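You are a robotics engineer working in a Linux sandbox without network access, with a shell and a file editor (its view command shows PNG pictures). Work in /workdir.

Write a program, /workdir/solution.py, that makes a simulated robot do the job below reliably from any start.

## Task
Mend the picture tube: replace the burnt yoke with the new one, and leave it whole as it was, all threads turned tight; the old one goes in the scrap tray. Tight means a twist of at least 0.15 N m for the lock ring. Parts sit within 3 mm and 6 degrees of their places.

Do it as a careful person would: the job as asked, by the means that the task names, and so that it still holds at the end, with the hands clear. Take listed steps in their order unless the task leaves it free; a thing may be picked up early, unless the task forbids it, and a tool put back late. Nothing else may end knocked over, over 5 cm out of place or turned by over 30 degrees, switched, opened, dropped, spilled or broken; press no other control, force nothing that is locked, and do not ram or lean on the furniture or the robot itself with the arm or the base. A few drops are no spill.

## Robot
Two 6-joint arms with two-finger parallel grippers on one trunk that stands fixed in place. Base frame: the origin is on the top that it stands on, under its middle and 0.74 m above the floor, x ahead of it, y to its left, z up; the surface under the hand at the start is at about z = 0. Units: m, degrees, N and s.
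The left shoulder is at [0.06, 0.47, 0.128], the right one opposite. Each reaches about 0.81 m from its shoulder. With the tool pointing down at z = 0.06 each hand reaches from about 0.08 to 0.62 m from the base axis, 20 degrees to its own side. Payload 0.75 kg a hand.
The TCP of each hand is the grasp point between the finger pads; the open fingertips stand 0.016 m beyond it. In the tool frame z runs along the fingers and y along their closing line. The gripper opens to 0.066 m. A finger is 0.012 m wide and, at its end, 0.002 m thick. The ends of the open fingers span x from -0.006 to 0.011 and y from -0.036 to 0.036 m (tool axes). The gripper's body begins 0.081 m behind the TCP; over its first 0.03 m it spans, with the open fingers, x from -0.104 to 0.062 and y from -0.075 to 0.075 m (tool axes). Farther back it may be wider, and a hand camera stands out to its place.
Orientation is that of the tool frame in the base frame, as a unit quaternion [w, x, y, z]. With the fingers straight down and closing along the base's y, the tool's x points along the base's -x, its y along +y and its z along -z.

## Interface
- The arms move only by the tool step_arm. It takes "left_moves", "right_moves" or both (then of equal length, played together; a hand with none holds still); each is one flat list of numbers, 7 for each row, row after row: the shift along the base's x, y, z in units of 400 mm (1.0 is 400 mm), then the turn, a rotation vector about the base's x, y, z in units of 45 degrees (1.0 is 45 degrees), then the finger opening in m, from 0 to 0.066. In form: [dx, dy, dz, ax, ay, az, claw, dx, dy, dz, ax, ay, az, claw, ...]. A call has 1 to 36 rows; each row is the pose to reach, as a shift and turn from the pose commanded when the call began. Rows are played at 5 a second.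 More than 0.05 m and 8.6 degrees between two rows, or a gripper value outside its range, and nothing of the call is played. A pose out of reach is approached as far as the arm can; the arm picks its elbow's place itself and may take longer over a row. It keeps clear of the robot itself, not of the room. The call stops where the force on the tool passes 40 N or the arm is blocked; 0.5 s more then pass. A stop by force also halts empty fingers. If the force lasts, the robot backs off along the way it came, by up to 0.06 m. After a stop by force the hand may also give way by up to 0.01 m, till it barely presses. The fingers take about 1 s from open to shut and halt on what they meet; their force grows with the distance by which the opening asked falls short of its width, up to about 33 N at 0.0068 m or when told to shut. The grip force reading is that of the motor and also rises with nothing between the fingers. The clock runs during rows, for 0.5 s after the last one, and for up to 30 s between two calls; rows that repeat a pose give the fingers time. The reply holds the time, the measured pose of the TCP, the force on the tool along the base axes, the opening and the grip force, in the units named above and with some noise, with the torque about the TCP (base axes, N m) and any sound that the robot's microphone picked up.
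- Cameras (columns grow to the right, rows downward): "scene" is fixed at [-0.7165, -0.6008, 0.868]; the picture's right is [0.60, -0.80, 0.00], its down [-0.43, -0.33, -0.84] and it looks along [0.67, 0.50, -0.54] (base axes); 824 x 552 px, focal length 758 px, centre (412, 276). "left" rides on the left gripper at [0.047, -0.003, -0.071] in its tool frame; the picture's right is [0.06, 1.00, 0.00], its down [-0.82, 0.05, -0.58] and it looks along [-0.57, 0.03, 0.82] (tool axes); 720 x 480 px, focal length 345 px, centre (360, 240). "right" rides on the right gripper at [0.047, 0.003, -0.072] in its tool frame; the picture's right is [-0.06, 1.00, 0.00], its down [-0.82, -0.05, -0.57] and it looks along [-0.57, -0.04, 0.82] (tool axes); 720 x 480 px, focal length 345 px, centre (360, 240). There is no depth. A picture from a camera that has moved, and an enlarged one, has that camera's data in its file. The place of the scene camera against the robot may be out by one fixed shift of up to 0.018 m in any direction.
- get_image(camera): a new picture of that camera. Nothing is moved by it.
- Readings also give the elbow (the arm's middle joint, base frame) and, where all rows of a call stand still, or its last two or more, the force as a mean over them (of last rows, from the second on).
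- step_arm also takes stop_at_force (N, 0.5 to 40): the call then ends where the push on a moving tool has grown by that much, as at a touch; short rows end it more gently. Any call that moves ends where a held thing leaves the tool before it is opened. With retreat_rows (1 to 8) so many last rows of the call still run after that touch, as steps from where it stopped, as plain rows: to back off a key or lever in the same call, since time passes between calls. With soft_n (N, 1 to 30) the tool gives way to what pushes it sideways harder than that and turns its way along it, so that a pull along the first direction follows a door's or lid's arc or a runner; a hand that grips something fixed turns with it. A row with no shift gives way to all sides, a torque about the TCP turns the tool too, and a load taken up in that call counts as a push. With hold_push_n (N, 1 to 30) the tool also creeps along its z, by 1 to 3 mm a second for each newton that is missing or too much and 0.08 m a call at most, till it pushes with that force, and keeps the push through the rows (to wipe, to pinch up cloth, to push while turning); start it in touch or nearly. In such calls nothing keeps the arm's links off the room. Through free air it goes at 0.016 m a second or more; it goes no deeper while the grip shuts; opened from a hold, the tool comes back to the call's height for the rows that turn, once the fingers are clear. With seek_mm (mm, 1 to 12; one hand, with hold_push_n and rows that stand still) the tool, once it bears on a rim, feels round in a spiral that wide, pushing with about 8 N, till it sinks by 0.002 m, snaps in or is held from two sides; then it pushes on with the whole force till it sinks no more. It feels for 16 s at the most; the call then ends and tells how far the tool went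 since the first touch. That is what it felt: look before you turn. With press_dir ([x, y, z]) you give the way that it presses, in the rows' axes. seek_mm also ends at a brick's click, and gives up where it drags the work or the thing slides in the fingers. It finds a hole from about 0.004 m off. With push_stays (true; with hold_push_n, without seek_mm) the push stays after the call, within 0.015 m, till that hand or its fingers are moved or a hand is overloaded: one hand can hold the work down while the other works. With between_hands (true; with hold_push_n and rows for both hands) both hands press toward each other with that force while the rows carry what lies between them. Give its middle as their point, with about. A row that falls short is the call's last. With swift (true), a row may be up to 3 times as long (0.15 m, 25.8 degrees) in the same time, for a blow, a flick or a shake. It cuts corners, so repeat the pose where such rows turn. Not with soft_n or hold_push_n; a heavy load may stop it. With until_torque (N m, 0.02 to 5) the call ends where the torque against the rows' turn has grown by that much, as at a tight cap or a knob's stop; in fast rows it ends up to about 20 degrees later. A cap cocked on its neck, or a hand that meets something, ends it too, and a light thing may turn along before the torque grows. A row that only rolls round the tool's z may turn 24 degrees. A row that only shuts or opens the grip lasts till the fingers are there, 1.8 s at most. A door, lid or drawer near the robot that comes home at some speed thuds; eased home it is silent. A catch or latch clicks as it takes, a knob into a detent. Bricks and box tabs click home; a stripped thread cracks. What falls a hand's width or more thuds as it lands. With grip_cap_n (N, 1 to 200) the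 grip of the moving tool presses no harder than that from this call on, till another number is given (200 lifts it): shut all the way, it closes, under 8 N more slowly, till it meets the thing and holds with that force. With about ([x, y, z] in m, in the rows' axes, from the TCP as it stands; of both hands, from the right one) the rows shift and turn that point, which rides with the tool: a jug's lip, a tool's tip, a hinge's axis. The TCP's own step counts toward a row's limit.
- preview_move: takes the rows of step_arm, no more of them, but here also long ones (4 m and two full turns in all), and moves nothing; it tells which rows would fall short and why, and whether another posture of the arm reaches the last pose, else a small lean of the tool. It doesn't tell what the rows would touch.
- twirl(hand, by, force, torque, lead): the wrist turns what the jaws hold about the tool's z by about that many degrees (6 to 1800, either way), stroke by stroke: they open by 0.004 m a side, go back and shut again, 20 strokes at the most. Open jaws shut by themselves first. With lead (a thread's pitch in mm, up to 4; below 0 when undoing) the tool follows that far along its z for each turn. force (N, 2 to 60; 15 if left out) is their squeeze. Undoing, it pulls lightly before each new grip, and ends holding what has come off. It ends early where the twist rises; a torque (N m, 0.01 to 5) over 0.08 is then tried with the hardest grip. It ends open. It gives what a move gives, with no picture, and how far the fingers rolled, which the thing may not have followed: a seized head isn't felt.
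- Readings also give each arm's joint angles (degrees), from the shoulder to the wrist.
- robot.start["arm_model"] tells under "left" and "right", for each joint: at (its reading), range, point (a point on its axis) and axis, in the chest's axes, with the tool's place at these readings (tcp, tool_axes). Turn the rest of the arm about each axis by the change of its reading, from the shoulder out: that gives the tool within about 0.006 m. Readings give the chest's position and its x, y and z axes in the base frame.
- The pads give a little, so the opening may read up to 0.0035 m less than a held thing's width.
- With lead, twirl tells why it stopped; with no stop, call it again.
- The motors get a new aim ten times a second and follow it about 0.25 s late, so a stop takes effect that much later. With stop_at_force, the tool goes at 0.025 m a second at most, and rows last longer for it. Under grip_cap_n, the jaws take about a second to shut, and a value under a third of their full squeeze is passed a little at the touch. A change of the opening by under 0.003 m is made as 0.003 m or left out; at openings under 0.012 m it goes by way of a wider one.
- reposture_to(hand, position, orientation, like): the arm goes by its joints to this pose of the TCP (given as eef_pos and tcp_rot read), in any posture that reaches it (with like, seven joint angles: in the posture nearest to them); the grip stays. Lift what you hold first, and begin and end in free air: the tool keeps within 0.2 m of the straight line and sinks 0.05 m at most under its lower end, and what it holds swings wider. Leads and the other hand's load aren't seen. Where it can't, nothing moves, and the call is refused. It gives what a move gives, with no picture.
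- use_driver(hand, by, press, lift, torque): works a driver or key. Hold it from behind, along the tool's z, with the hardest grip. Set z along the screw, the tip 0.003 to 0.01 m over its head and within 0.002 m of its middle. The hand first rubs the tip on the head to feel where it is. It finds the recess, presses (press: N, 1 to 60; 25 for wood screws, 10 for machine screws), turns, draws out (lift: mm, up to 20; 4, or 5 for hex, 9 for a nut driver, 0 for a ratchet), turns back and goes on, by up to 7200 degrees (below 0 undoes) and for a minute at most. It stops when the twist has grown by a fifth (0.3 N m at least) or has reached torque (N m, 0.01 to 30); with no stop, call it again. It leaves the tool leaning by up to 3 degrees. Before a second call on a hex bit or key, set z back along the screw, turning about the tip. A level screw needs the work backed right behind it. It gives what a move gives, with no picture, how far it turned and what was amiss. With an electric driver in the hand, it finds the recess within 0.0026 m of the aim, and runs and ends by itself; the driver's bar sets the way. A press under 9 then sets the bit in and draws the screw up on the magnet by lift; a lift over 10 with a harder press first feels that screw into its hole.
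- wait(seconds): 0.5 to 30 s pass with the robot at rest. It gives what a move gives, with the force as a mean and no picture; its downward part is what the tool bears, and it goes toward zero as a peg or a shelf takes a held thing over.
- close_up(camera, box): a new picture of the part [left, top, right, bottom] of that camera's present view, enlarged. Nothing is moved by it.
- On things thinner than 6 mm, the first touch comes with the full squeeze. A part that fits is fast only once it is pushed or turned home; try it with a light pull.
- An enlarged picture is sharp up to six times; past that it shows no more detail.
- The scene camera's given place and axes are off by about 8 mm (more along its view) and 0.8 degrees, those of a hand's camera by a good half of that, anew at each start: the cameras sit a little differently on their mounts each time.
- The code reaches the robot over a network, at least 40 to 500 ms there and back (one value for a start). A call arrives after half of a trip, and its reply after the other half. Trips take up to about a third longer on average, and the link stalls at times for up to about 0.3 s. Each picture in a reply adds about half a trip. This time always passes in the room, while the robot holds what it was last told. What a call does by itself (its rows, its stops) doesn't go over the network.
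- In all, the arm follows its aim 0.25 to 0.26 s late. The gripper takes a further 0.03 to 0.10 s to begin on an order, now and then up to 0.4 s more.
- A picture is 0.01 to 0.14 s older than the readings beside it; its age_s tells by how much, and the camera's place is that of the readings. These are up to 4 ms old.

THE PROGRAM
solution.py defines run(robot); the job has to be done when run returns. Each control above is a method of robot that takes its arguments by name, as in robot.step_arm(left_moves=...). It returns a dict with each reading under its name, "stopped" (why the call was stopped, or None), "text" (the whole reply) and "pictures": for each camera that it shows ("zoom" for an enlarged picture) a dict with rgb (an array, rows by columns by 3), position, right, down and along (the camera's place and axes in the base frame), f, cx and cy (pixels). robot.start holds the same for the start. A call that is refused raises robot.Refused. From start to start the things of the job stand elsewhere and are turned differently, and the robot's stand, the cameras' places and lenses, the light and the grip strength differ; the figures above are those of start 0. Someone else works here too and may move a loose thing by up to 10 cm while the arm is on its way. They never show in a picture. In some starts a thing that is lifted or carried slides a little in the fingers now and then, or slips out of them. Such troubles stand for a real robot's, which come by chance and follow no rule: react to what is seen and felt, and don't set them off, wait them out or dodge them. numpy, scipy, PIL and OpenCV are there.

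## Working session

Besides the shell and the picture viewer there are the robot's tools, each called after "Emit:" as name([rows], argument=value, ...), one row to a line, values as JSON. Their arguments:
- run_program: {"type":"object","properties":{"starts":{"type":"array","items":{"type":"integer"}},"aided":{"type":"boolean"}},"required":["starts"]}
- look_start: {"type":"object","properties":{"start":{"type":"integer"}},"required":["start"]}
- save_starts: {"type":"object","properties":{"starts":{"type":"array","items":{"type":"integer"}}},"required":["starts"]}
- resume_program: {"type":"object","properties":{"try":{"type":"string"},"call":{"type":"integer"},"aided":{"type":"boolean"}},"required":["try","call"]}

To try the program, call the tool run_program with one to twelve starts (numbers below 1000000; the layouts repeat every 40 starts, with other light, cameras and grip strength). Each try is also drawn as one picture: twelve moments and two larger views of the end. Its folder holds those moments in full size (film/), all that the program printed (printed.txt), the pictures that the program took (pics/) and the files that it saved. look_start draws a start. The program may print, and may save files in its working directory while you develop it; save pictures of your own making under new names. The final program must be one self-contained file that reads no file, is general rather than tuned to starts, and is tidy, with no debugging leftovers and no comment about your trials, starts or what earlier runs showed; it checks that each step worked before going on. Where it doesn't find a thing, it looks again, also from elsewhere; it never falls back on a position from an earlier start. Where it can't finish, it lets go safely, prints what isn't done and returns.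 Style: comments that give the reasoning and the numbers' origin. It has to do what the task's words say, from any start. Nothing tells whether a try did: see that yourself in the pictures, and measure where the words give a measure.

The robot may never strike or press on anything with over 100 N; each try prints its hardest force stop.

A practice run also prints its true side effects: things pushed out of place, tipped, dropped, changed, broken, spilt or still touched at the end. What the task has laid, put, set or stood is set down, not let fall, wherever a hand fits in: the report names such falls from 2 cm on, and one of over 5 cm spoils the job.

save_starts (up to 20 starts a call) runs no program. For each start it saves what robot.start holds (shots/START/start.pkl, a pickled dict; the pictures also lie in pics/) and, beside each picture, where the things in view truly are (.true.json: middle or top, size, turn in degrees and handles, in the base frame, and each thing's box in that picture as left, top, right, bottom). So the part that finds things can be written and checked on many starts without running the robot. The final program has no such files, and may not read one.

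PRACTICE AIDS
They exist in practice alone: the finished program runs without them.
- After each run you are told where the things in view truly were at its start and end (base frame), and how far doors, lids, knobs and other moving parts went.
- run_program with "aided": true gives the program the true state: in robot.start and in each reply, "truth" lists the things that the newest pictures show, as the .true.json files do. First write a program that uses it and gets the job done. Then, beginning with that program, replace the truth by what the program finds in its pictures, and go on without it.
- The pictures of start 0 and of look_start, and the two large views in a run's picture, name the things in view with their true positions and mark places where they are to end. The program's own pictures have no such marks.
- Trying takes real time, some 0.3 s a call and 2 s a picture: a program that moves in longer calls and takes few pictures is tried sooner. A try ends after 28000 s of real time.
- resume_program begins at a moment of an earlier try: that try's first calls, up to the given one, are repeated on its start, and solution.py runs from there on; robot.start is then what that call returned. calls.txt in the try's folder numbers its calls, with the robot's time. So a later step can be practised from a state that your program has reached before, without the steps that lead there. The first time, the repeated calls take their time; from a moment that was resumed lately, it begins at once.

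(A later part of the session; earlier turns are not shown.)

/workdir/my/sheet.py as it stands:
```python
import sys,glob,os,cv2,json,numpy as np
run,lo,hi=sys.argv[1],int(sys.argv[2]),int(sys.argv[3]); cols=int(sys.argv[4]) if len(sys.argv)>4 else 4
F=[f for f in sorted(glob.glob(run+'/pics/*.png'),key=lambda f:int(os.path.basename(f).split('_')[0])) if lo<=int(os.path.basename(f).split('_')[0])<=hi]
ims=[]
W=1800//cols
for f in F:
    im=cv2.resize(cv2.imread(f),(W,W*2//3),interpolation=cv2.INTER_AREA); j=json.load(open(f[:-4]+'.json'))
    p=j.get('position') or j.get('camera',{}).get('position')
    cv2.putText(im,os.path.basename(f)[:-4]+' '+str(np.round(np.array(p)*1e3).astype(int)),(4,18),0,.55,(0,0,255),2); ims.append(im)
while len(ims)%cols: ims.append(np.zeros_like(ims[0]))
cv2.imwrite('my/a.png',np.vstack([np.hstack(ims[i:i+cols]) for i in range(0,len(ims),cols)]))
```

Emit:
run_program(starts=[97,116,120,123,129,135,137,142,146,149,152,158])

```text
start 97: the program ran to its end; ended at 1407 s after 795 calls; force stops 0; side effects: none; picture: runs/037_start97/film.png
truly, at the start (base frame, m): new yoke middle [0.103, -0.281, 0.022], turned 82.0 degrees; red magnet ring middle [0.17, -0.1, 0.133], turned -90.0 degrees; green magnet ring middle [0.17, -0.1, 0.141], turned -90.0 degrees; blue magnet ring middle [0.17, -0.1, 0.149], turned -90.0 degrees; lock ring middle [0.17, -0.1, 0.159], turned -90.0 degrees; neck board middle [0.17, -0.1, 0.186], turned -90.0 degrees; burnt yoke middle [0.17, -0.1, 0.107], turned -90.0 degrees; scrap top [0.09, 0.23, 0.004], turned -90.0 degrees; leaflet middle [0.358, -0.093, 0.133], turned -91.0 degrees; green peg middle [0.37, 0.24, 0.008], turned -169.0 degrees; wire reel middle [0.585, 0.42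, 0.015], turned -86.0 degrees
truly, at the end (base frame, m): new yoke middle [0.17, -0.1, 0.107], turned -90.0 degrees; red magnet ring middle [0.171, -0.1, 0.133], turned -90.0 degrees; green magnet ring middle [0.17, -0.1, 0.141], turned -90.0 degrees; blue magnet ring middle [0.17, -0.1, 0.149], turned -87.0 degrees; lock ring middle [0.17, -0.1, 0.159], turned -86.0 degrees; neck board middle [0.17, -0.1, 0.186], turned -90.0 degrees; burnt yoke middle [0.093, 0.229, 0.026], turned -165.0 degrees; scrap top [0.09, 0.23, 0.004], turned -90.0 degrees; green peg middle [0.37, 0.24, 0.008], turned -169.0 degrees; parts carton middle [0.585, -0.5, 0.03], turned -88.0 degrees; wire reel middle [0.585, 0.42, 0.015], turned -86.0 degrees
The picture tube is mended.

start 116: the program ran to its end; ended at 2618 s after 1069 calls; force stops 1, the hardest at 55 N; side effects: pt yoke old was dropped, not set down; picture: runs/037_start116/film.png
truly, at the start (base frame, m): new yoke middle [0.257, 0.324, 0.022], turned 144.0 degrees; red magnet ring middle [0.13, 0.0, 0.133], turned 90.0 degrees; green magnet ring middle [0.13, 0.0, 0.141], turned 90.0 degrees; blue magnet ring middle [0.13, 0.0, 0.149], turned 90.0 degrees; lock ring middle [0.13, 0.0, 0.159], turned 90.0 degrees; neck board middle [0.13, 0.0, 0.186], turned 90.0 degrees; burnt yoke middle [0.13, 0.0, 0.107], turned 90.0 degrees; scrap top [0.21, -0.33, 0.004], turned 90.0 degrees; scrap tray middle [0.21, -0.33, 0.015], turned 90.0 degrees
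truly, at the end (base frame, m): new yoke middle [0.13, -0.001, 0.107], turned 90.0 degrees; red magnet ring middle [0.13, 0.0, 0.133], turned 90.0 degrees; green magnet ring middle [0.13, 0.0, 0.141], turned 91.0 degrees; blue magnet ring middle [0.13, 0.0, 0.149], turned 90.0 degrees; lock ring middle [0.13, 0.0, 0.159], turned 35.0 degrees; neck board middle [0.13, 0.0, 0.186], turned 90.0 degrees; burnt yoke middle [0.166, -0.36, 0.028], turned -140.0 degrees; scrap top [0.197, -0.331, 0.004], turned 88.0 degrees; scrap tray middle [0.197, -0.331, 0.015], turned 88.0 degrees
Trying again: the blue ring slipped out of the fingers.
Trying again: the burnt yoke slipped out of the fingers.
Trying again: the right arm was stopped (stopped in row 7 (right hand): the force on the tool passed its limit at 55 N (the readings are from after the stop); the commanded pose is now the measured one).
Trying again: the right hand does not get to its place.
Trying again: the burnt yoke is not where it was.
Trying again: the burnt yoke is not where it was.
Trying again: the burnt yoke is not where it was.
Trying again: the burnt yoke is not where it was.
Trying again: the burnt yoke is not where it was.
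Trying again: the burnt yoke is not where it was.
The picture tube is mended.

start 120: the program ran to its end; ended at 1045 s after 581 calls; force stops 0; side effects: none; picture: runs/037_start120/film.png
truly, at the start (base frame, m): new yoke middle [0.143, -0.3, 0.022], turned 108.0 degrees; red magnet ring middle [0.17, -0.1, 0.133], turned -90.0 degrees; green magnet ring middle [0.17, -0.1, 0.141], turned -90.0 degrees; blue magnet ring middle [0.17, -0.1, 0.149], turned -90.0 degrees; lock ring middle [0.17, -0.1, 0.159], turned -90.0 degrees; neck board middle [0.17, -0.1, 0.186], turned -90.0 degrees; burnt yoke middle [0.17, -0.1, 0.107], turned -90.0 degrees; scrap top [0.09, 0.23, 0.004], turned -90.0 degrees; leaflet middle [0.423, -0.032, 0.133], turned -105.0 degrees; green peg middle [0.37, 0.24, 0.008], turned -169.0 degrees; wire reel middle [0.585, 0.42, 0.015], turned -86.0 degrees
truly, at the end (base frame, m): new yoke middle [0.17, -0.1, 0.107], turned -90.0 degrees; red magnet ring middle [0.17, -0.099, 0.133], turned -90.0 degrees; green magnet ring middle [0.169, -0.1, 0.141], turned -90.0 degrees; blue magnet ring middle [0.169, -0.1, 0.149], turned 90.0 degrees; lock ring middle [0.17, -0.1, 0.159], turned -88.0 degrees; neck board middle [0.17, -0.1, 0.186], turned -90.0 degrees; burnt yoke middle [0.093, 0.23, 0.026], turned -91.0 degrees; scrap top [0.09, 0.23, 0.004], turned -90.0 degrees; green peg middle [0.37, 0.24, 0.008], turned -169.0 degrees; parts carton middle [0.585, -0.5, 0.03], turned -88.0 degrees; wire reel middle [0.585, 0.42, 0.015], turned -86.0 degrees
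Trying again: the blue ring slipped out of the fingers.
The picture tube is mended.

start 123: the program ran to its end; ended at 1121 s after 581 calls; force stops 0; side effects: none; picture: runs/037_start123/film.png
truly, at the start (base frame, m): new yoke middle [0.159, -0.234, 0.022], turned -56.0 degrees; red magnet ring middle [0.17, -0.1, 0.133], turned -90.0 degrees; green magnet ring middle [0.17, -0.1, 0.141], turned -90.0 degrees; blue magnet ring middle [0.17, -0.1, 0.149], turned -90.0 degrees; lock ring middle [0.17, -0.1, 0.159], turned -90.0 degrees; neck board middle [0.17, -0.1, 0.186], turned -90.0 degrees; burnt yoke middle [0.17, -0.1, 0.107], turned -90.0 degrees; scrap top [0.09, 0.23, 0.004], turned -90.0 degrees; leaflet middle [0.419, -0.2, 0.133], turned -95.0 degrees; green peg middle [0.37, 0.24, 0.008], turned -169.0 degrees; wire reel middle [0.585, 0.42, 0.015], turned -86.0 degrees
truly, at the end (base frame, m): new yoke middle [0.17, -0.099, 0.107], turned -90.0 degrees; red magnet ring middle [0.17, -0.1, 0.133], turned -89.0 degrees; green magnet ring middle [0.17, -0.099, 0.141], turned -90.0 degrees; blue magnet ring middle [0.17, -0.099, 0.149], turned -90.0 degrees; lock ring middle [0.17, -0.1, 0.159], turned -85.0 degrees; neck board middle [0.17, -0.1, 0.186], turned -90.0 degrees; burnt yoke middle [0.094, 0.232, 0.026], turned 61.0 degrees; scrap top [0.09, 0.23, 0.004], turned -90.0 degrees; leaflet middle [0.419, -0.2, 0.133], turned -95.0 degrees; green peg middle [0.37, 0.24, 0.008], turned -169.0 degrees; parts carton middle [0.585, -0.5, 0.03], turned -88.0 degrees; wire reel middle [0.585, 0.42, 0.015], turned -86.0 degrees
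The picture tube is mended.

start 129: the program ran to its end; ended at 1034 s after 551 calls; force stops 0; side effects: none; picture: runs/037_start129/film.png
truly, at the start (base frame, m): new yoke middle [0.087, -0.249, 0.022], turned 49.0 degrees; red magnet ring middle [0.17, -0.1, 0.133], turned -90.0 degrees; green magnet ring middle [0.17, -0.1, 0.141], turned -90.0 degrees; blue magnet ring middle [0.17, -0.1, 0.149], turned -90.0 degrees; lock ring middle [0.17, -0.1, 0.159], turned -90.0 degrees; neck board middle [0.17, -0.1, 0.186], turned -90.0 degrees; burnt yoke middle [0.17, -0.1, 0.107], turned -90.0 degrees; scrap top [0.09, 0.23, 0.004], turned -90.0 degrees; leaflet middle [0.416, -0.16, 0.133], turned -79.0 degrees; green peg middle [0.37, 0.24, 0.008], turned -169.0 degrees; parts carton middle [0.585, -0.5, 0.03], turned -88.0 degrees; wire reel middle [0.585, 0.42, 0.015], turned -86.0 degrees
truly, at the end (base frame, m): new yoke middle [0.17, -0.1, 0.107], turned -91.0 degrees; red magnet ring middle [0.17, -0.1, 0.133], turned -90.0 degrees; green magnet ring middle [0.17, -0.1, 0.141], turned -90.0 degrees; blue magnet ring middle [0.17, -0.1, 0.149], turned -90.0 degrees; lock ring middle [0.17, -0.1, 0.159], turned -100.0 degrees; neck board middle [0.17, -0.1, 0.186], turned -90.0 degrees; burnt yoke middle [0.091, 0.231, 0.026], turned 45.0 degrees; scrap top [0.09, 0.23, 0.004], turned -90.0 degrees; green peg middle [0.37, 0.24, 0.008], turned -169.0 degrees; leaflet middle [0.416, -0.16, 0.133], turned -79.0 degrees; parts carton middle [0.585, -0.5, 0.03], turned -88.0 degrees; wire reel middle [0.585, 0.42, 0.015], turned -86.0 degrees
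The picture tube is mended.

start 135: the program ran to its end; ended at 1357 s after 652 calls; force stops 0; side effects: none; picture: runs/037_start135/film.png
truly, at the start (base frame, m): new yoke middle [0.227, 0.232, 0.022], turned -47.0 degrees; red magnet ring middle [0.13, 0.0, 0.133], turned 90.0 degrees; green magnet ring middle [0.13, 0.0, 0.141], turned 90.0 degrees; blue magnet ring middle [0.13, 0.0, 0.149], turned 90.0 degrees; lock ring middle [0.13, 0.0, 0.159], turned 90.0 degrees; neck board middle [0.13, 0.0, 0.186], turned 90.0 degrees; burnt yoke middle [0.13, 0.0, 0.107], turned 90.0 degrees; scrap top [0.21, -0.33, 0.004], turned 90.0 degrees; scrap tray middle [0.21, -0.33, 0.015], turned 90.0 degrees
truly, at the end (base frame, m): new yoke middle [0.13, -0.001, 0.107], turned 89.0 degrees; red magnet ring middle [0.131, 0.0, 0.133], turned -90.0 degrees; green magnet ring middle [0.13, -0.001, 0.141], turned -90.0 degrees; blue magnet ring middle [0.13, -0.001, 0.149], turned 89.0 degrees; lock ring middle [0.13, 0.0, 0.159], turned 29.0 degrees; neck board middle [0.13, 0.0, 0.186], turned 90.0 degrees; burnt yoke middle [0.213, -0.328, 0.026], turned 60.0 degrees; scrap top [0.21, -0.33, 0.004], turned 90.0 degrees; scrap tray middle [0.21, -0.33, 0.015], turned 90.0 degrees
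Trying again: the green ring slipped out of the fingers.
Trying again: the red ring slipped out of the fingers.
Trying again: the left arm did not get through.
The picture tube is mended.

start 137: the program ran to its end; ended at 1142 s after 586 calls; force stops 0; side effects: none; picture: runs/037_start137/film.png
truly, at the start (base frame, m): new yoke middle [0.103, -0.281, 0.022], turned 82.0 degrees; red magnet ring middle [0.17, -0.1, 0.133], turned -90.0 degrees; green magnet ring middle [0.17, -0.1, 0.141], turned -90.0 degrees; blue magnet ring middle [0.17, -0.1, 0.149], turned -90.0 degrees; lock ring middle [0.17, -0.1, 0.159], turned -90.0 degrees; neck board middle [0.17, -0.1, 0.186], turned -90.0 degrees; burnt yoke middle [0.17, -0.1, 0.107], turned -90.0 degrees; scrap top [0.09, 0.23, 0.004], turned -90.0 degrees; leaflet middle [0.358, -0.093, 0.133], turned -91.0 degrees; green peg middle [0.37, 0.24, 0.008], turned -169.0 degrees; wire reel middle [0.585, 0.42, 0.015], turned -86.0 degrees
truly, at the end (base frame, m): new yoke middle [0.169, -0.1, 0.107], turned -91.0 degrees; red magnet ring middle [0.17, -0.1, 0.133], turned -91.0 degrees; green magnet ring middle [0.17, -0.1, 0.141], turned -91.0 degrees; blue magnet ring middle [0.17, -0.1, 0.149], turned -91.0 degrees; lock ring middle [0.17, -0.1, 0.159], turned -84.0 degrees; neck board middle [0.17, -0.1, 0.186], turned -90.0 degrees; burnt yoke middle [0.093, 0.232, 0.026], turned 61.0 degrees; scrap top [0.09, 0.23, 0.004], turned -90.0 degrees; green peg middle [0.37, 0.24, 0.008], turned -169.0 degrees; parts carton middle [0.585, -0.5, 0.03], turned -88.0 degrees; wire reel middle [0.585, 0.42, 0.015], turned -86.0 degrees
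Trying again: the red ring slipped out of the fingers.
The picture tube is mended.

start 142: the program ran to its end; ended at 1077 s after 608 calls; force stops 0; side effects: none; picture: runs/037_start142/film.png
truly, at the start (base frame, m): new yoke middle [0.273, 0.251, 0.022], turned -129.0 degrees; red magnet ring middle [0.13, 0.0, 0.133], turned 90.0 degrees; green magnet ring middle [0.13, 0.0, 0.141], turned 90.0 degrees; blue magnet ring middle [0.13, 0.0, 0.149], turned 90.0 degrees; lock ring middle [0.13, 0.0, 0.159], turned 90.0 degrees; neck board middle [0.13, 0.0, 0.186], turned 90.0 degrees; burnt yoke middle [0.13, 0.0, 0.107], turned 90.0 degrees; scrap top [0.21, -0.33, 0.004], turned 90.0 degrees; scrap tray middle [0.21, -0.33, 0.015], turned 90.0 degrees
truly, at the end (base frame, m): new yoke middle [0.13, -0.001, 0.107], turned 90.0 degrees; red magnet ring middle [0.13, 0.0, 0.133], turned 90.0 degrees; green magnet ring middle [0.13, 0.0, 0.141], turned 89.0 degrees; blue magnet ring middle [0.13, 0.0, 0.149], turned 90.0 degrees; lock ring middle [0.13, 0.0, 0.159], turned 91.0 degrees; neck board middle [0.13, 0.0, 0.186], turned 90.0 degrees; burnt yoke middle [0.213, -0.33, 0.026], turned 61.0 degrees; scrap top [0.21, -0.33, 0.004], turned 90.0 degrees; scrap tray middle [0.21, -0.33, 0.015], turned 90.0 degrees
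Trying again: the new yoke is not where it was.
The picture tube is mended.

start 146: the program ran to its end; ended at 1440 s after 731 calls; force stops 0; side effects: none; picture: runs/037_start146/film.png
truly, at the start (base frame, m): new yoke middle [0.113, -0.296, 0.022], turned -80.0 degrees; red magnet ring middle [0.17, -0.1, 0.133], turned -90.0 degrees; green magnet ring middle [0.17, -0.1, 0.141], turned -90.0 degrees; blue magnet ring middle [0.17, -0.1, 0.149], turned -90.0 degrees; lock ring middle [0.17, -0.1, 0.159], turned -90.0 degrees; neck board middle [0.17, -0.1, 0.186], turned -90.0 degrees; burnt yoke middle [0.17, -0.1, 0.107], turned -90.0 degrees; scrap top [0.09, 0.23, 0.004], turned -90.0 degrees; leaflet middle [0.396, -0.131, 0.133], turned -96.0 degrees; green peg middle [0.37, 0.24, 0.008], turned -169.0 degrees; wire reel middle [0.585, 0.42, 0.015], turned -86.0 degrees
truly, at the end (base frame, m): new yoke middle [0.17, -0.1, 0.107], turned -90.0 degrees; red magnet ring middle [0.17, -0.1, 0.133], turned -89.0 degrees; green magnet ring middle [0.17, -0.1, 0.141], turned 90.0 degrees; blue magnet ring middle [0.171, -0.1, 0.149], turned 90.0 degrees; lock ring middle [0.17, -0.1, 0.159], turned -113.0 degrees; neck board middle [0.17, -0.1, 0.186], turned -90.0 degrees; burnt yoke middle [0.098, 0.228, 0.026], turned -90.0 degrees; scrap top [0.09, 0.23, 0.004], turned -90.0 degrees; green peg middle [0.37, 0.24, 0.008], turned -169.0 degrees; parts carton middle [0.585, -0.5, 0.03], turned -88.0 degrees; leaflet middle [0.396, -0.131, 0.133], turned -96.0 degrees; wire reel middle [0.585, 0.42, 0.015], turned -86.0 degrees
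Trying again: the blue ring slipped out of the fingers.
Trying again: the green ring slipped out of the fingers.
Trying again: the blue ring slipped out of the fingers.
The picture tube is mended.

start 149: the program ran to its end; ended at 1082 s after 593 calls; force stops 0; side effects: none; picture: runs/037_start149/film.png
truly, at the start (base frame, m): new yoke middle [0.126, -0.282, 0.022], turned -80.0 degrees; red magnet ring middle [0.17, -0.1, 0.133], turned -90.0 degrees; green magnet ring middle [0.17, -0.1, 0.141], turned -90.0 degrees; blue magnet ring middle [0.17, -0.1, 0.149], turned -90.0 degrees; lock ring middle [0.17, -0.1, 0.159], turned -90.0 degrees; neck board middle [0.17, -0.1, 0.186], turned -90.0 degrees; burnt yoke middle [0.17, -0.1, 0.107], turned -90.0 degrees; scrap top [0.09, 0.23, 0.004], turned -90.0 degrees; leaflet middle [0.434, -0.152, 0.133], turned -82.0 degrees; green peg middle [0.37, 0.24, 0.008], turned -169.0 degrees; wire reel middle [0.585, 0.42, 0.015], turned -86.0 degrees
truly, at the end (base frame, m): new yoke middle [0.17, -0.1, 0.107], turned -90.0 degrees; red magnet ring middle [0.17, -0.099, 0.133], turned -90.0 degrees; green magnet ring middle [0.17, -0.1, 0.141], turned -90.0 degrees; blue magnet ring middle [0.17, -0.099, 0.149], turned -90.0 degrees; lock ring middle [0.17, -0.1, 0.159], turned -101.0 degrees; neck board middle [0.17, -0.1, 0.186], turned -90.0 degrees; burnt yoke middle [0.091, 0.225, 0.026], turned -45.0 degrees; scrap top [0.09, 0.23, 0.004], turned -90.0 degrees; parts carton middle [0.585, -0.5, 0.03], turned -88.0 degrees; leaflet middle [0.434, -0.152, 0.133], turned -82.0 degrees; wire reel middle [0.585, 0.42, 0.015], turned -86.0 degrees
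Trying again: the burnt yoke is not where it was.
The picture tube is mended.

start 152: the program ran to its end; ended at 971 s after 571 calls; force stops 0; side effects: none; picture: runs/037_start152/film.png
truly, at the start (base frame, m): new yoke middle [0.113, -0.251, 0.022], turned 54.0 degrees; red magnet ring middle [0.17, -0.1, 0.133], turned -90.0 degrees; green magnet ring middle [0.17, -0.1, 0.141], turned -90.0 degrees; blue magnet ring middle [0.17, -0.1, 0.149], turned -90.0 degrees; neck board middle [0.17, -0.1, 0.186], turned -90.0 degrees; burnt yoke middle [0.17, -0.1, 0.107], turned -90.0 degrees; scrap top [0.09, 0.23, 0.004], turned -90.0 degrees; leaflet middle [0.48, -0.09, 0.133], turned -90.0 degrees; green peg middle [0.37, 0.24, 0.008], turned -169.0 degrees; wire reel middle [0.585, 0.42, 0.015], turned -86.0 degrees
truly, at the end (base frame, m): new yoke middle [0.17, -0.099, 0.107], turned -91.0 degrees; red magnet ring middle [0.17, -0.1, 0.133], turned -90.0 degrees; green magnet ring middle [0.17, -0.1, 0.141], turned -89.0 degrees; blue magnet ring middle [0.17, -0.1, 0.149], turned -91.0 degrees; neck board middle [0.17, -0.1, 0.186], turned -90.0 degrees; burnt yoke middle [0.093, 0.23, 0.026], turned -90.0 degrees; scrap top [0.09, 0.23, 0.004], turned -90.0 degrees; green peg middle [0.37, 0.24, 0.008], turned -169.0 degrees; parts carton middle [0.585, -0.5, 0.03], turned -88.0 degrees; wire reel middle [0.585, 0.42, 0.015], turned -86.0 degrees
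The picture tube is mended.

start 158: the program ran to its end; ended at 1193 s after 643 calls; force stops 0; side effects: none; picture: runs/037_start158/film.png
truly, at the start (base frame, m): new yoke middle [0.089, -0.264, 0.022], turned 99.0 degrees; red magnet ring middle [0.17, -0.1, 0.133], turned -90.0 degrees; green magnet ring middle [0.17, -0.1, 0.141], turned -90.0 degrees; blue magnet ring middle [0.17, -0.1, 0.149], turned -90.0 degrees; lock ring middle [0.17, -0.1, 0.159], turned -90.0 degrees; neck board middle [0.17, -0.1, 0.186], turned -90.0 degrees; burnt yoke middle [0.17, -0.1, 0.107], turned -90.0 degrees; scrap top [0.09, 0.23, 0.004], turned -90.0 degrees; leaflet middle [0.393, -0.077, 0.133], turned -73.0 degrees; green peg middle [0.37, 0.24, 0.008], turned -169.0 degrees; wire reel middle [0.585, 0.42, 0.015], turned -86.0 degrees
truly, at the end (base frame, m): new yoke middle [0.17, -0.1, 0.107], turned -90.0 degrees; red magnet ring middle [0.17, -0.1, 0.133], turned -90.0 degrees; green magnet ring middle [0.17, -0.101, 0.141], turned -90.0 degrees; blue magnet ring middle [0.17, -0.1, 0.149], turned -90.0 degrees; lock ring middle [0.17, -0.1, 0.159], turned -107.0 degrees; neck board middle [0.17, -0.1, 0.186], turned -90.0 degrees; burnt yoke middle [0.089, 0.236, 0.026], turned -148.0 degrees; scrap top [0.09, 0.23, 0.004], turned -90.0 degrees; green peg middle [0.37, 0.24, 0.008], turned -169.0 degrees; parts carton middle [0.585, -0.5, 0.03], turned -88.0 degrees; wire reel middle [0.585, 0.42, 0.015], turned -86.0 degrees
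Trying again: the burnt yoke slipped out of the fingers.
The picture tube is mended.
```

```bash
cd /workdir; cmp solution.py my/final_037.py && echo same; ls runs/037_start116/pics | grep png | tr '\n' ' '; ls runs/037_start116/film
```

```text
same
000_left.png 000_right.png 000_scene.png 010_right.png 014_right.png 017_right.png 021_right.png 025_right.png 028_right.png 034_right.png 039_right.png 043_right.png 047_right.png 057_left.png 061_left.png 064_left.png 068_left.png 072_left.png 075_left.png 079_left.png 083_left.png 087_left.png 090_left.png 097_left.png 1002_right.png 1005_right.png 1009_right.png 1013_right.png 1022_right.png 1026_right.png 1029_right.png 1033_right.png 1036_right.png 1039_right.png 1042_right.png 1046_right.png 1049_right.png 1052_right.png 1055_right.png 1058_right.png 1062_right.png 1066_right.png 1070_right.png 1074_right.png 1078_right.png 1083_right.png 1086_right.png 1089_right.png 1093_right.png 1097_right.png 1101_right.png 1104_right.png 1107_right.png 1110_right.png 1113_right.png 1116_right.png 1119_right.png 111_left.png 1124_right.png 1128_right.png 1132_right.png 1136_right.png 124_left.png 128_left.png 178_left.png 191_left.png 195_left.png 219_left.png 223_left.png 227_left.png 243_left.png 257_left.png 260_left.png 275_left.png 290_left.png 296_right.png 329_right.png 333_right.png 338_right.png 342_right.png 346_right.png 349_right.png 352_right.png 355_right.png 358_right.png 362_right.png 365_right.png 369_right.png 374_right.png 378_right.png 383_right.png 386_right.png 390_right.png 395_right.png 399_right.png 403_right.png 407_right.png 411_right.png 415_right.png 418_right.png 421_right.png 424_right.png 427_right.png 430_right.png 434_right.png 437_right.png 441_right.png 445_right.png 451_left.png 454_left.png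 457_left.png 460_left.png 463_left.png 493_left.png 496_left.png 499_left.png 503_left.png 506_left.png 529_left.png 532_left.png 536_left.png 539_left.png 545_left.png 548_left.png 569_left.png 572_left.png 575_left.png 581_left.png 593_left.png 596_left.png 599_left.png 603_left.png 606_left.png 627_left.png 630_left.png 633_left.png 636_left.png 639_left.png 659_left.png 710_left.png 711_left.png 714_left.png 717_left.png 723_left.png 727_left.png 748_left.png 754_right.png 765_right.png 769_right.png 773_right.png 777_right.png 780_right.png 783_right.png 786_right.png 789_right.png 792_right.png 795_right.png 798_right.png 802_right.png 806_right.png 810_right.png 814_right.png 818_right.png 834_right.png 838_right.png 841_right.png 844_right.png 853_right.png 858_right.png 861_right.png 864_right.png 867_right.png 870_right.png 873_right.png 876_right.png 879_right.png 882_right.png 885_right.png 888_right.png 892_right.png 896_right.png 900_right.png 908_right.png 912_right.png 915_right.png 919_right.png 927_right.png 932_right.png 935_right.png 938_right.png 946_right.png 949_right.png 953_right.png 956_right.png 960_right.png 963_right.png 966_right.png 970_right.png 973_right.png 976_right.png 979_right.png 982_right.png 986_right.png 990_right.png 998_right.png 00_0s.png
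01_62s.png
02_140s.png
03_239s.png
04_373s.png
05_576s.png
06_897s.png
07_1111s.png
08_1368s.png
09_1686s.png
10_2186s.png
11_2618s.png
```

View /workdir/runs/037_start116/film.png

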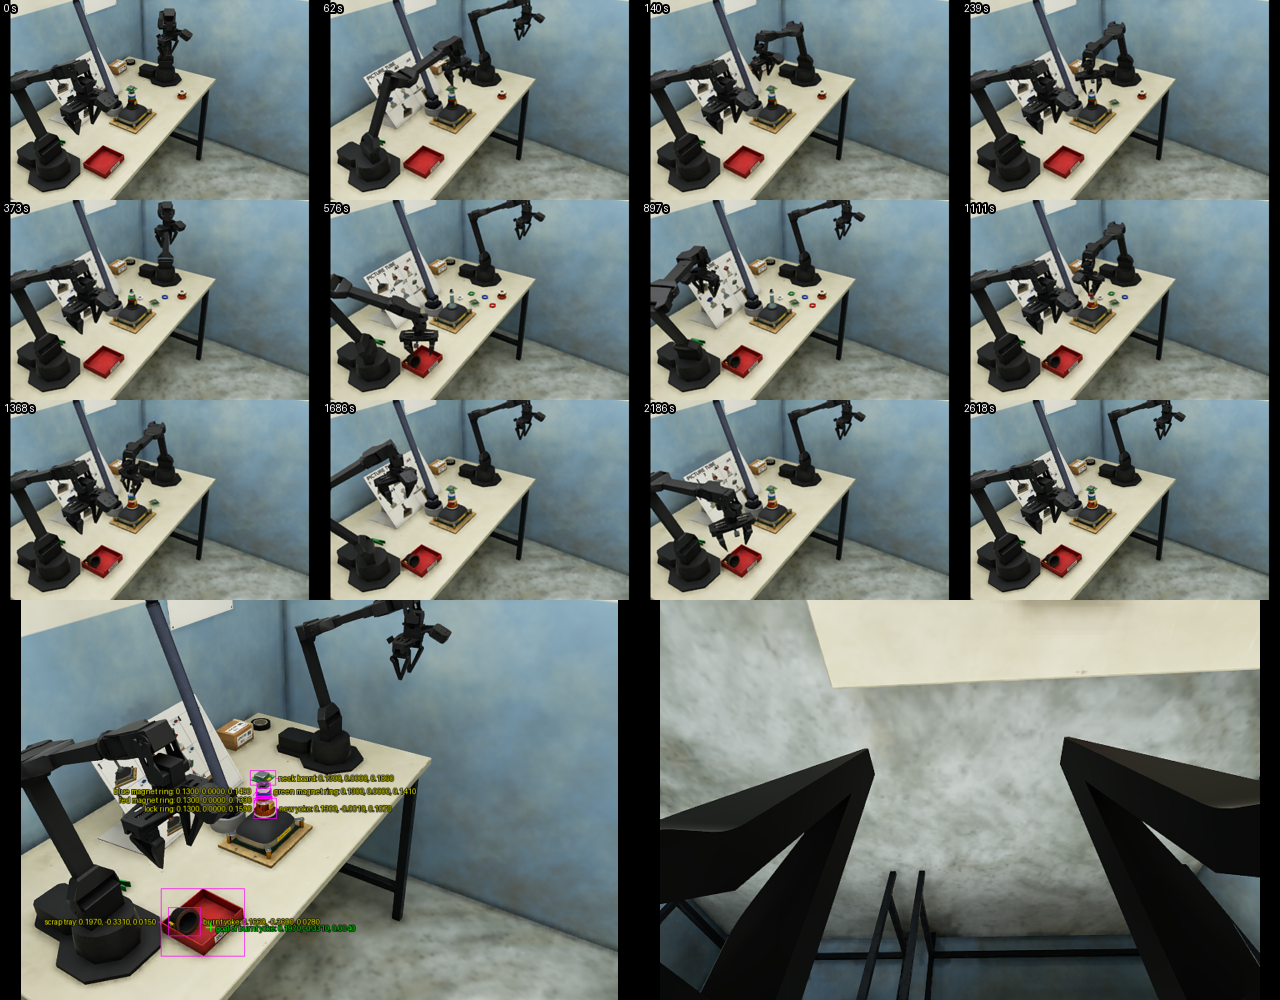

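```bash
cd /workdir; python3 my/sheet.py runs/037_start116 296 445 6; cp my/a.png my/b.png; python3 my/sheet.py runs/037_start116 754 919 6; sed -n 255,300p runs/037_start116/calls.txt | awk '{printf "%s %s %s | ",$1,$2,$4}'
```

```text
255 516.7 step_arm | 256 516.9 get_image | 257 517.9 reposture_to | 258 519.4 step_arm | 259 521.8 step_arm | 260 523.1 step_arm | 261 524.3 step_arm | 262 525.5 step_arm | 263 527.0 step_arm | 264 528.2 step_arm | 265 529.5 step_arm | 266 531.1 step_arm | 267 533.1 step_arm | 268 534.9 step_arm | 269 536.7 step_arm | 270 538.6 step_arm | 271 540.4 step_arm | 272 542.2 step_arm | 273 544.0 step_arm | 274 545.9 step_arm | 275 547.7 step_arm | 276 549.1 step_arm | 277 550.1 reposture_to | 278 556.9 step_arm | 279 558.5 wait | 280 559.4 reposture_to | 281 560.4 step_arm | 282 562.4 step_arm | 283 563.6 step_arm | 284 567.8 step_arm | 285 568.9 reposture_to | 286 575.5 step_arm | 287 575.6 get_image | 288 576.6 reposture_to | 289 584.7 step_arm | 290 589.9 step_arm | 291 590.0 get_image | 292 594.5 reposture_to | 293 602.6 step_arm | 294 609.2 step_arm | 295 609.4 get_image | 296 616.7 reposture_to | 297 624.7 step_arm | 298 630.1 step_arm | 299 630.2 get_image | 300 643.0 reposture_to | 
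```

View /workdir/my/b.png

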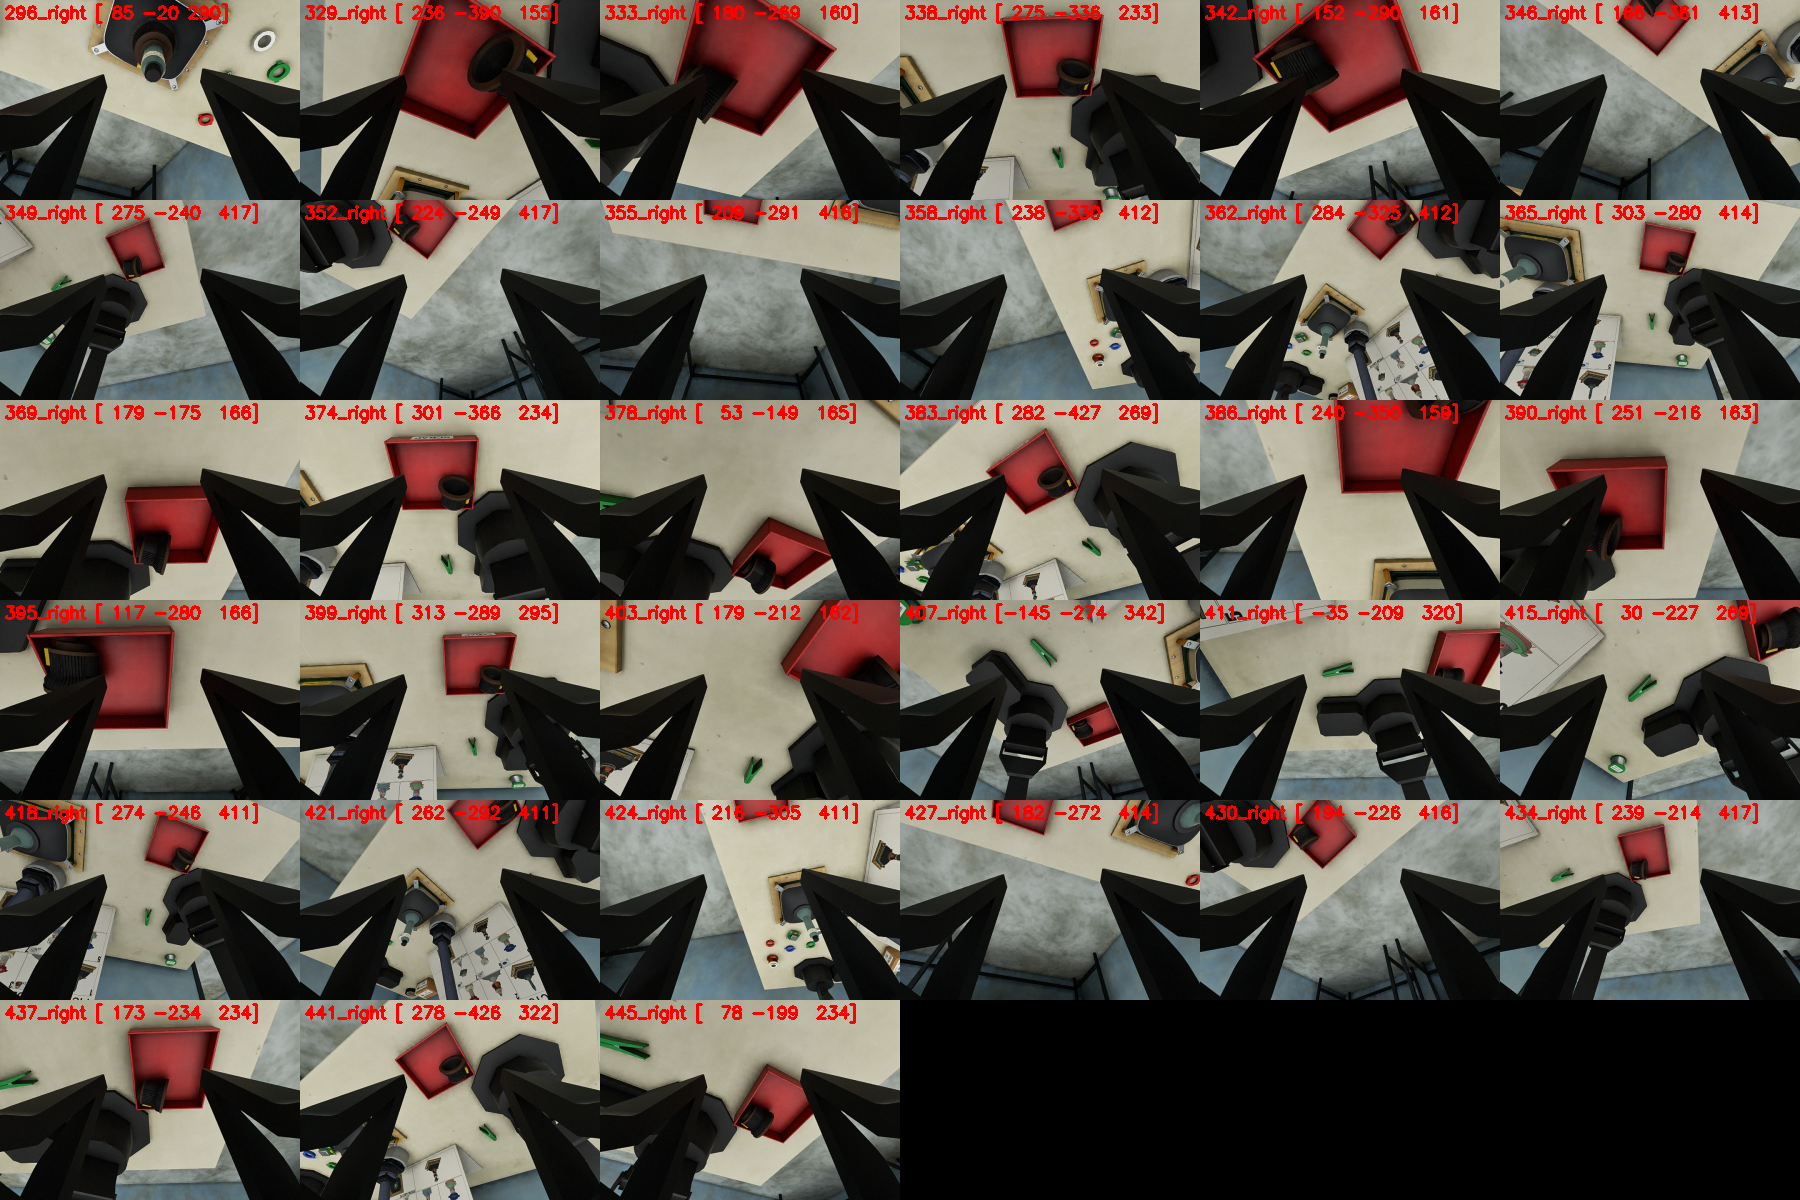

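View /workdir/my/a.png

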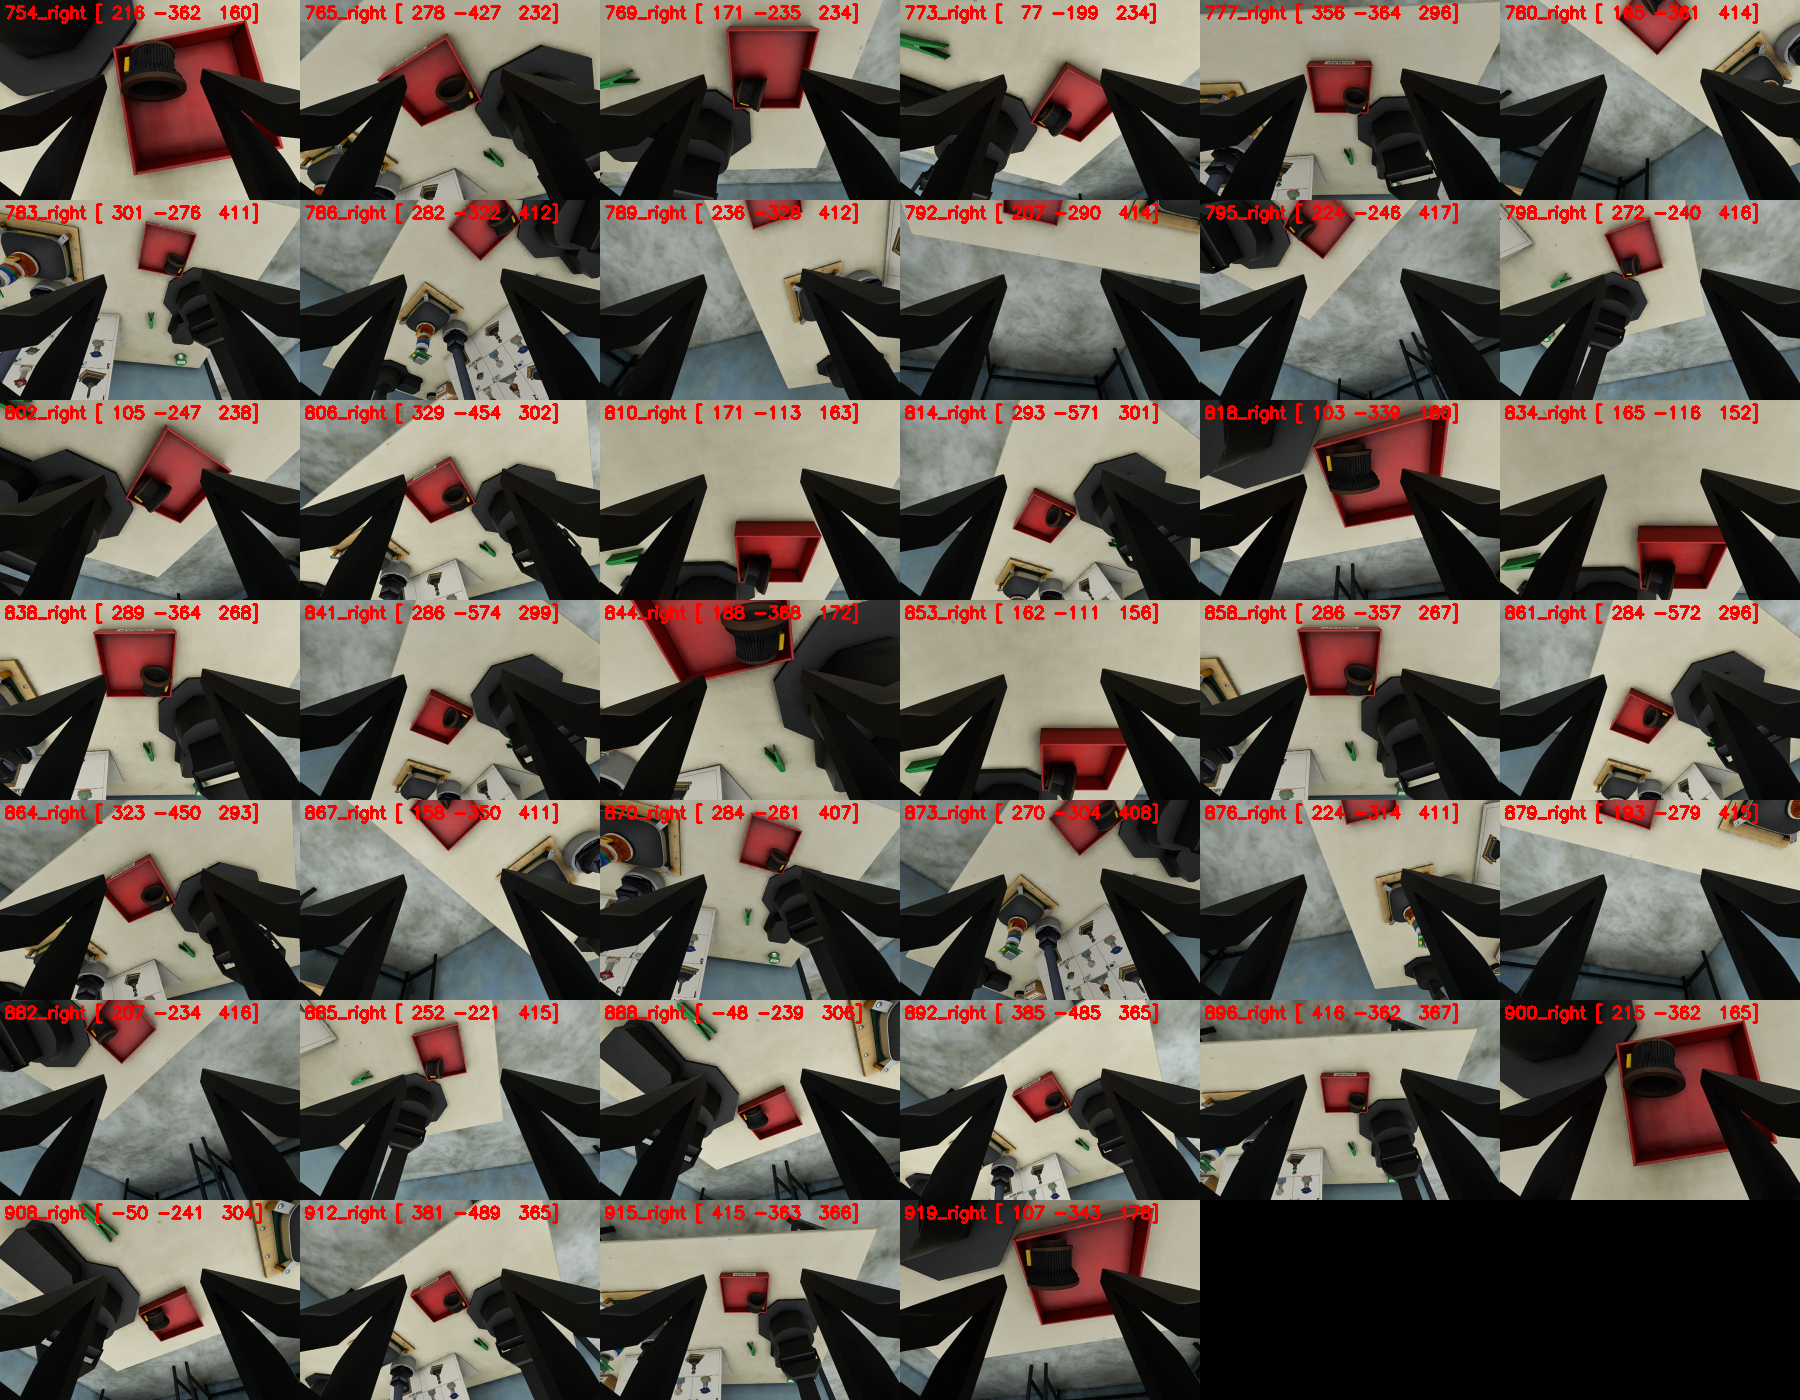

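```bash
cd /workdir; python3 - <<'E'
import cv2,numpy as np
ims=[]
for n in (120,123,129,135,137,142,146,149,152,158,97):
    im=cv2.imread(f'runs/037_start{n}/film.png')[600:1000,20:620].copy()
    cv2.putText(im,str(n),(8,28),0,1,(0,0,255),2); ims.append(im)
ims.append(np.zeros_like(ims[0]))
cv2.imwrite('my/a.png',np.vstack([np.hstack(ims[i:i+3]) for i in range(0,12,3)]))
E
sed -n 1,16p solution.py; wc -l solution.py; grep -n -i "open(\|#DEV\|pickle\|truth\|start [0-9]\|trial\|earlier run" solution.py; grep -n "print(" solution.py; awk 'length>120' solution.py | wc -l
```

```text
"""Mend the picture tube: take the stack off its neck, change the burnt yoke, and put everything back.

From the top down, the neck carries the neck board (a push fit), the lock ring (screwed on), the blue, green
and red magnet rings, and the yoke. The program works in this way:

1. Each arm looks round with its hand camera, finds the tube, and calibrates its joints on it, since the
   readings are some millimetres and degrees out. The same views give a map of the bare table.
2. `Job.step` then does whatever the state of the work asks for next: take the top part off and put it on bare
   table, fit the next part, or bring the burnt yoke to the scrap tray.
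3. Each part is found by fitting its outlines to the picture just before it is gripped. Grips are checked by
   the opening, seats by touch and by sight, the lock ring by its twist, and the board by its click.
4. A part that slips or is moved is looked for, stood up again if need be, and the work goes on.

Poses are 4 x 4 matrices in the base frame. Lengths are in m unless they are said to be in mm; angles are in degrees.
"""
import copy
1893 solution.py
1869:                print(f'Trying again: {mishap}.')
1892:            print(f'Giving up: {trouble}.')
1893:    print('Not done: ' + '; '.join(job.undone()) + '.' if job.undone() else 'The picture tube is mended.')
0
```

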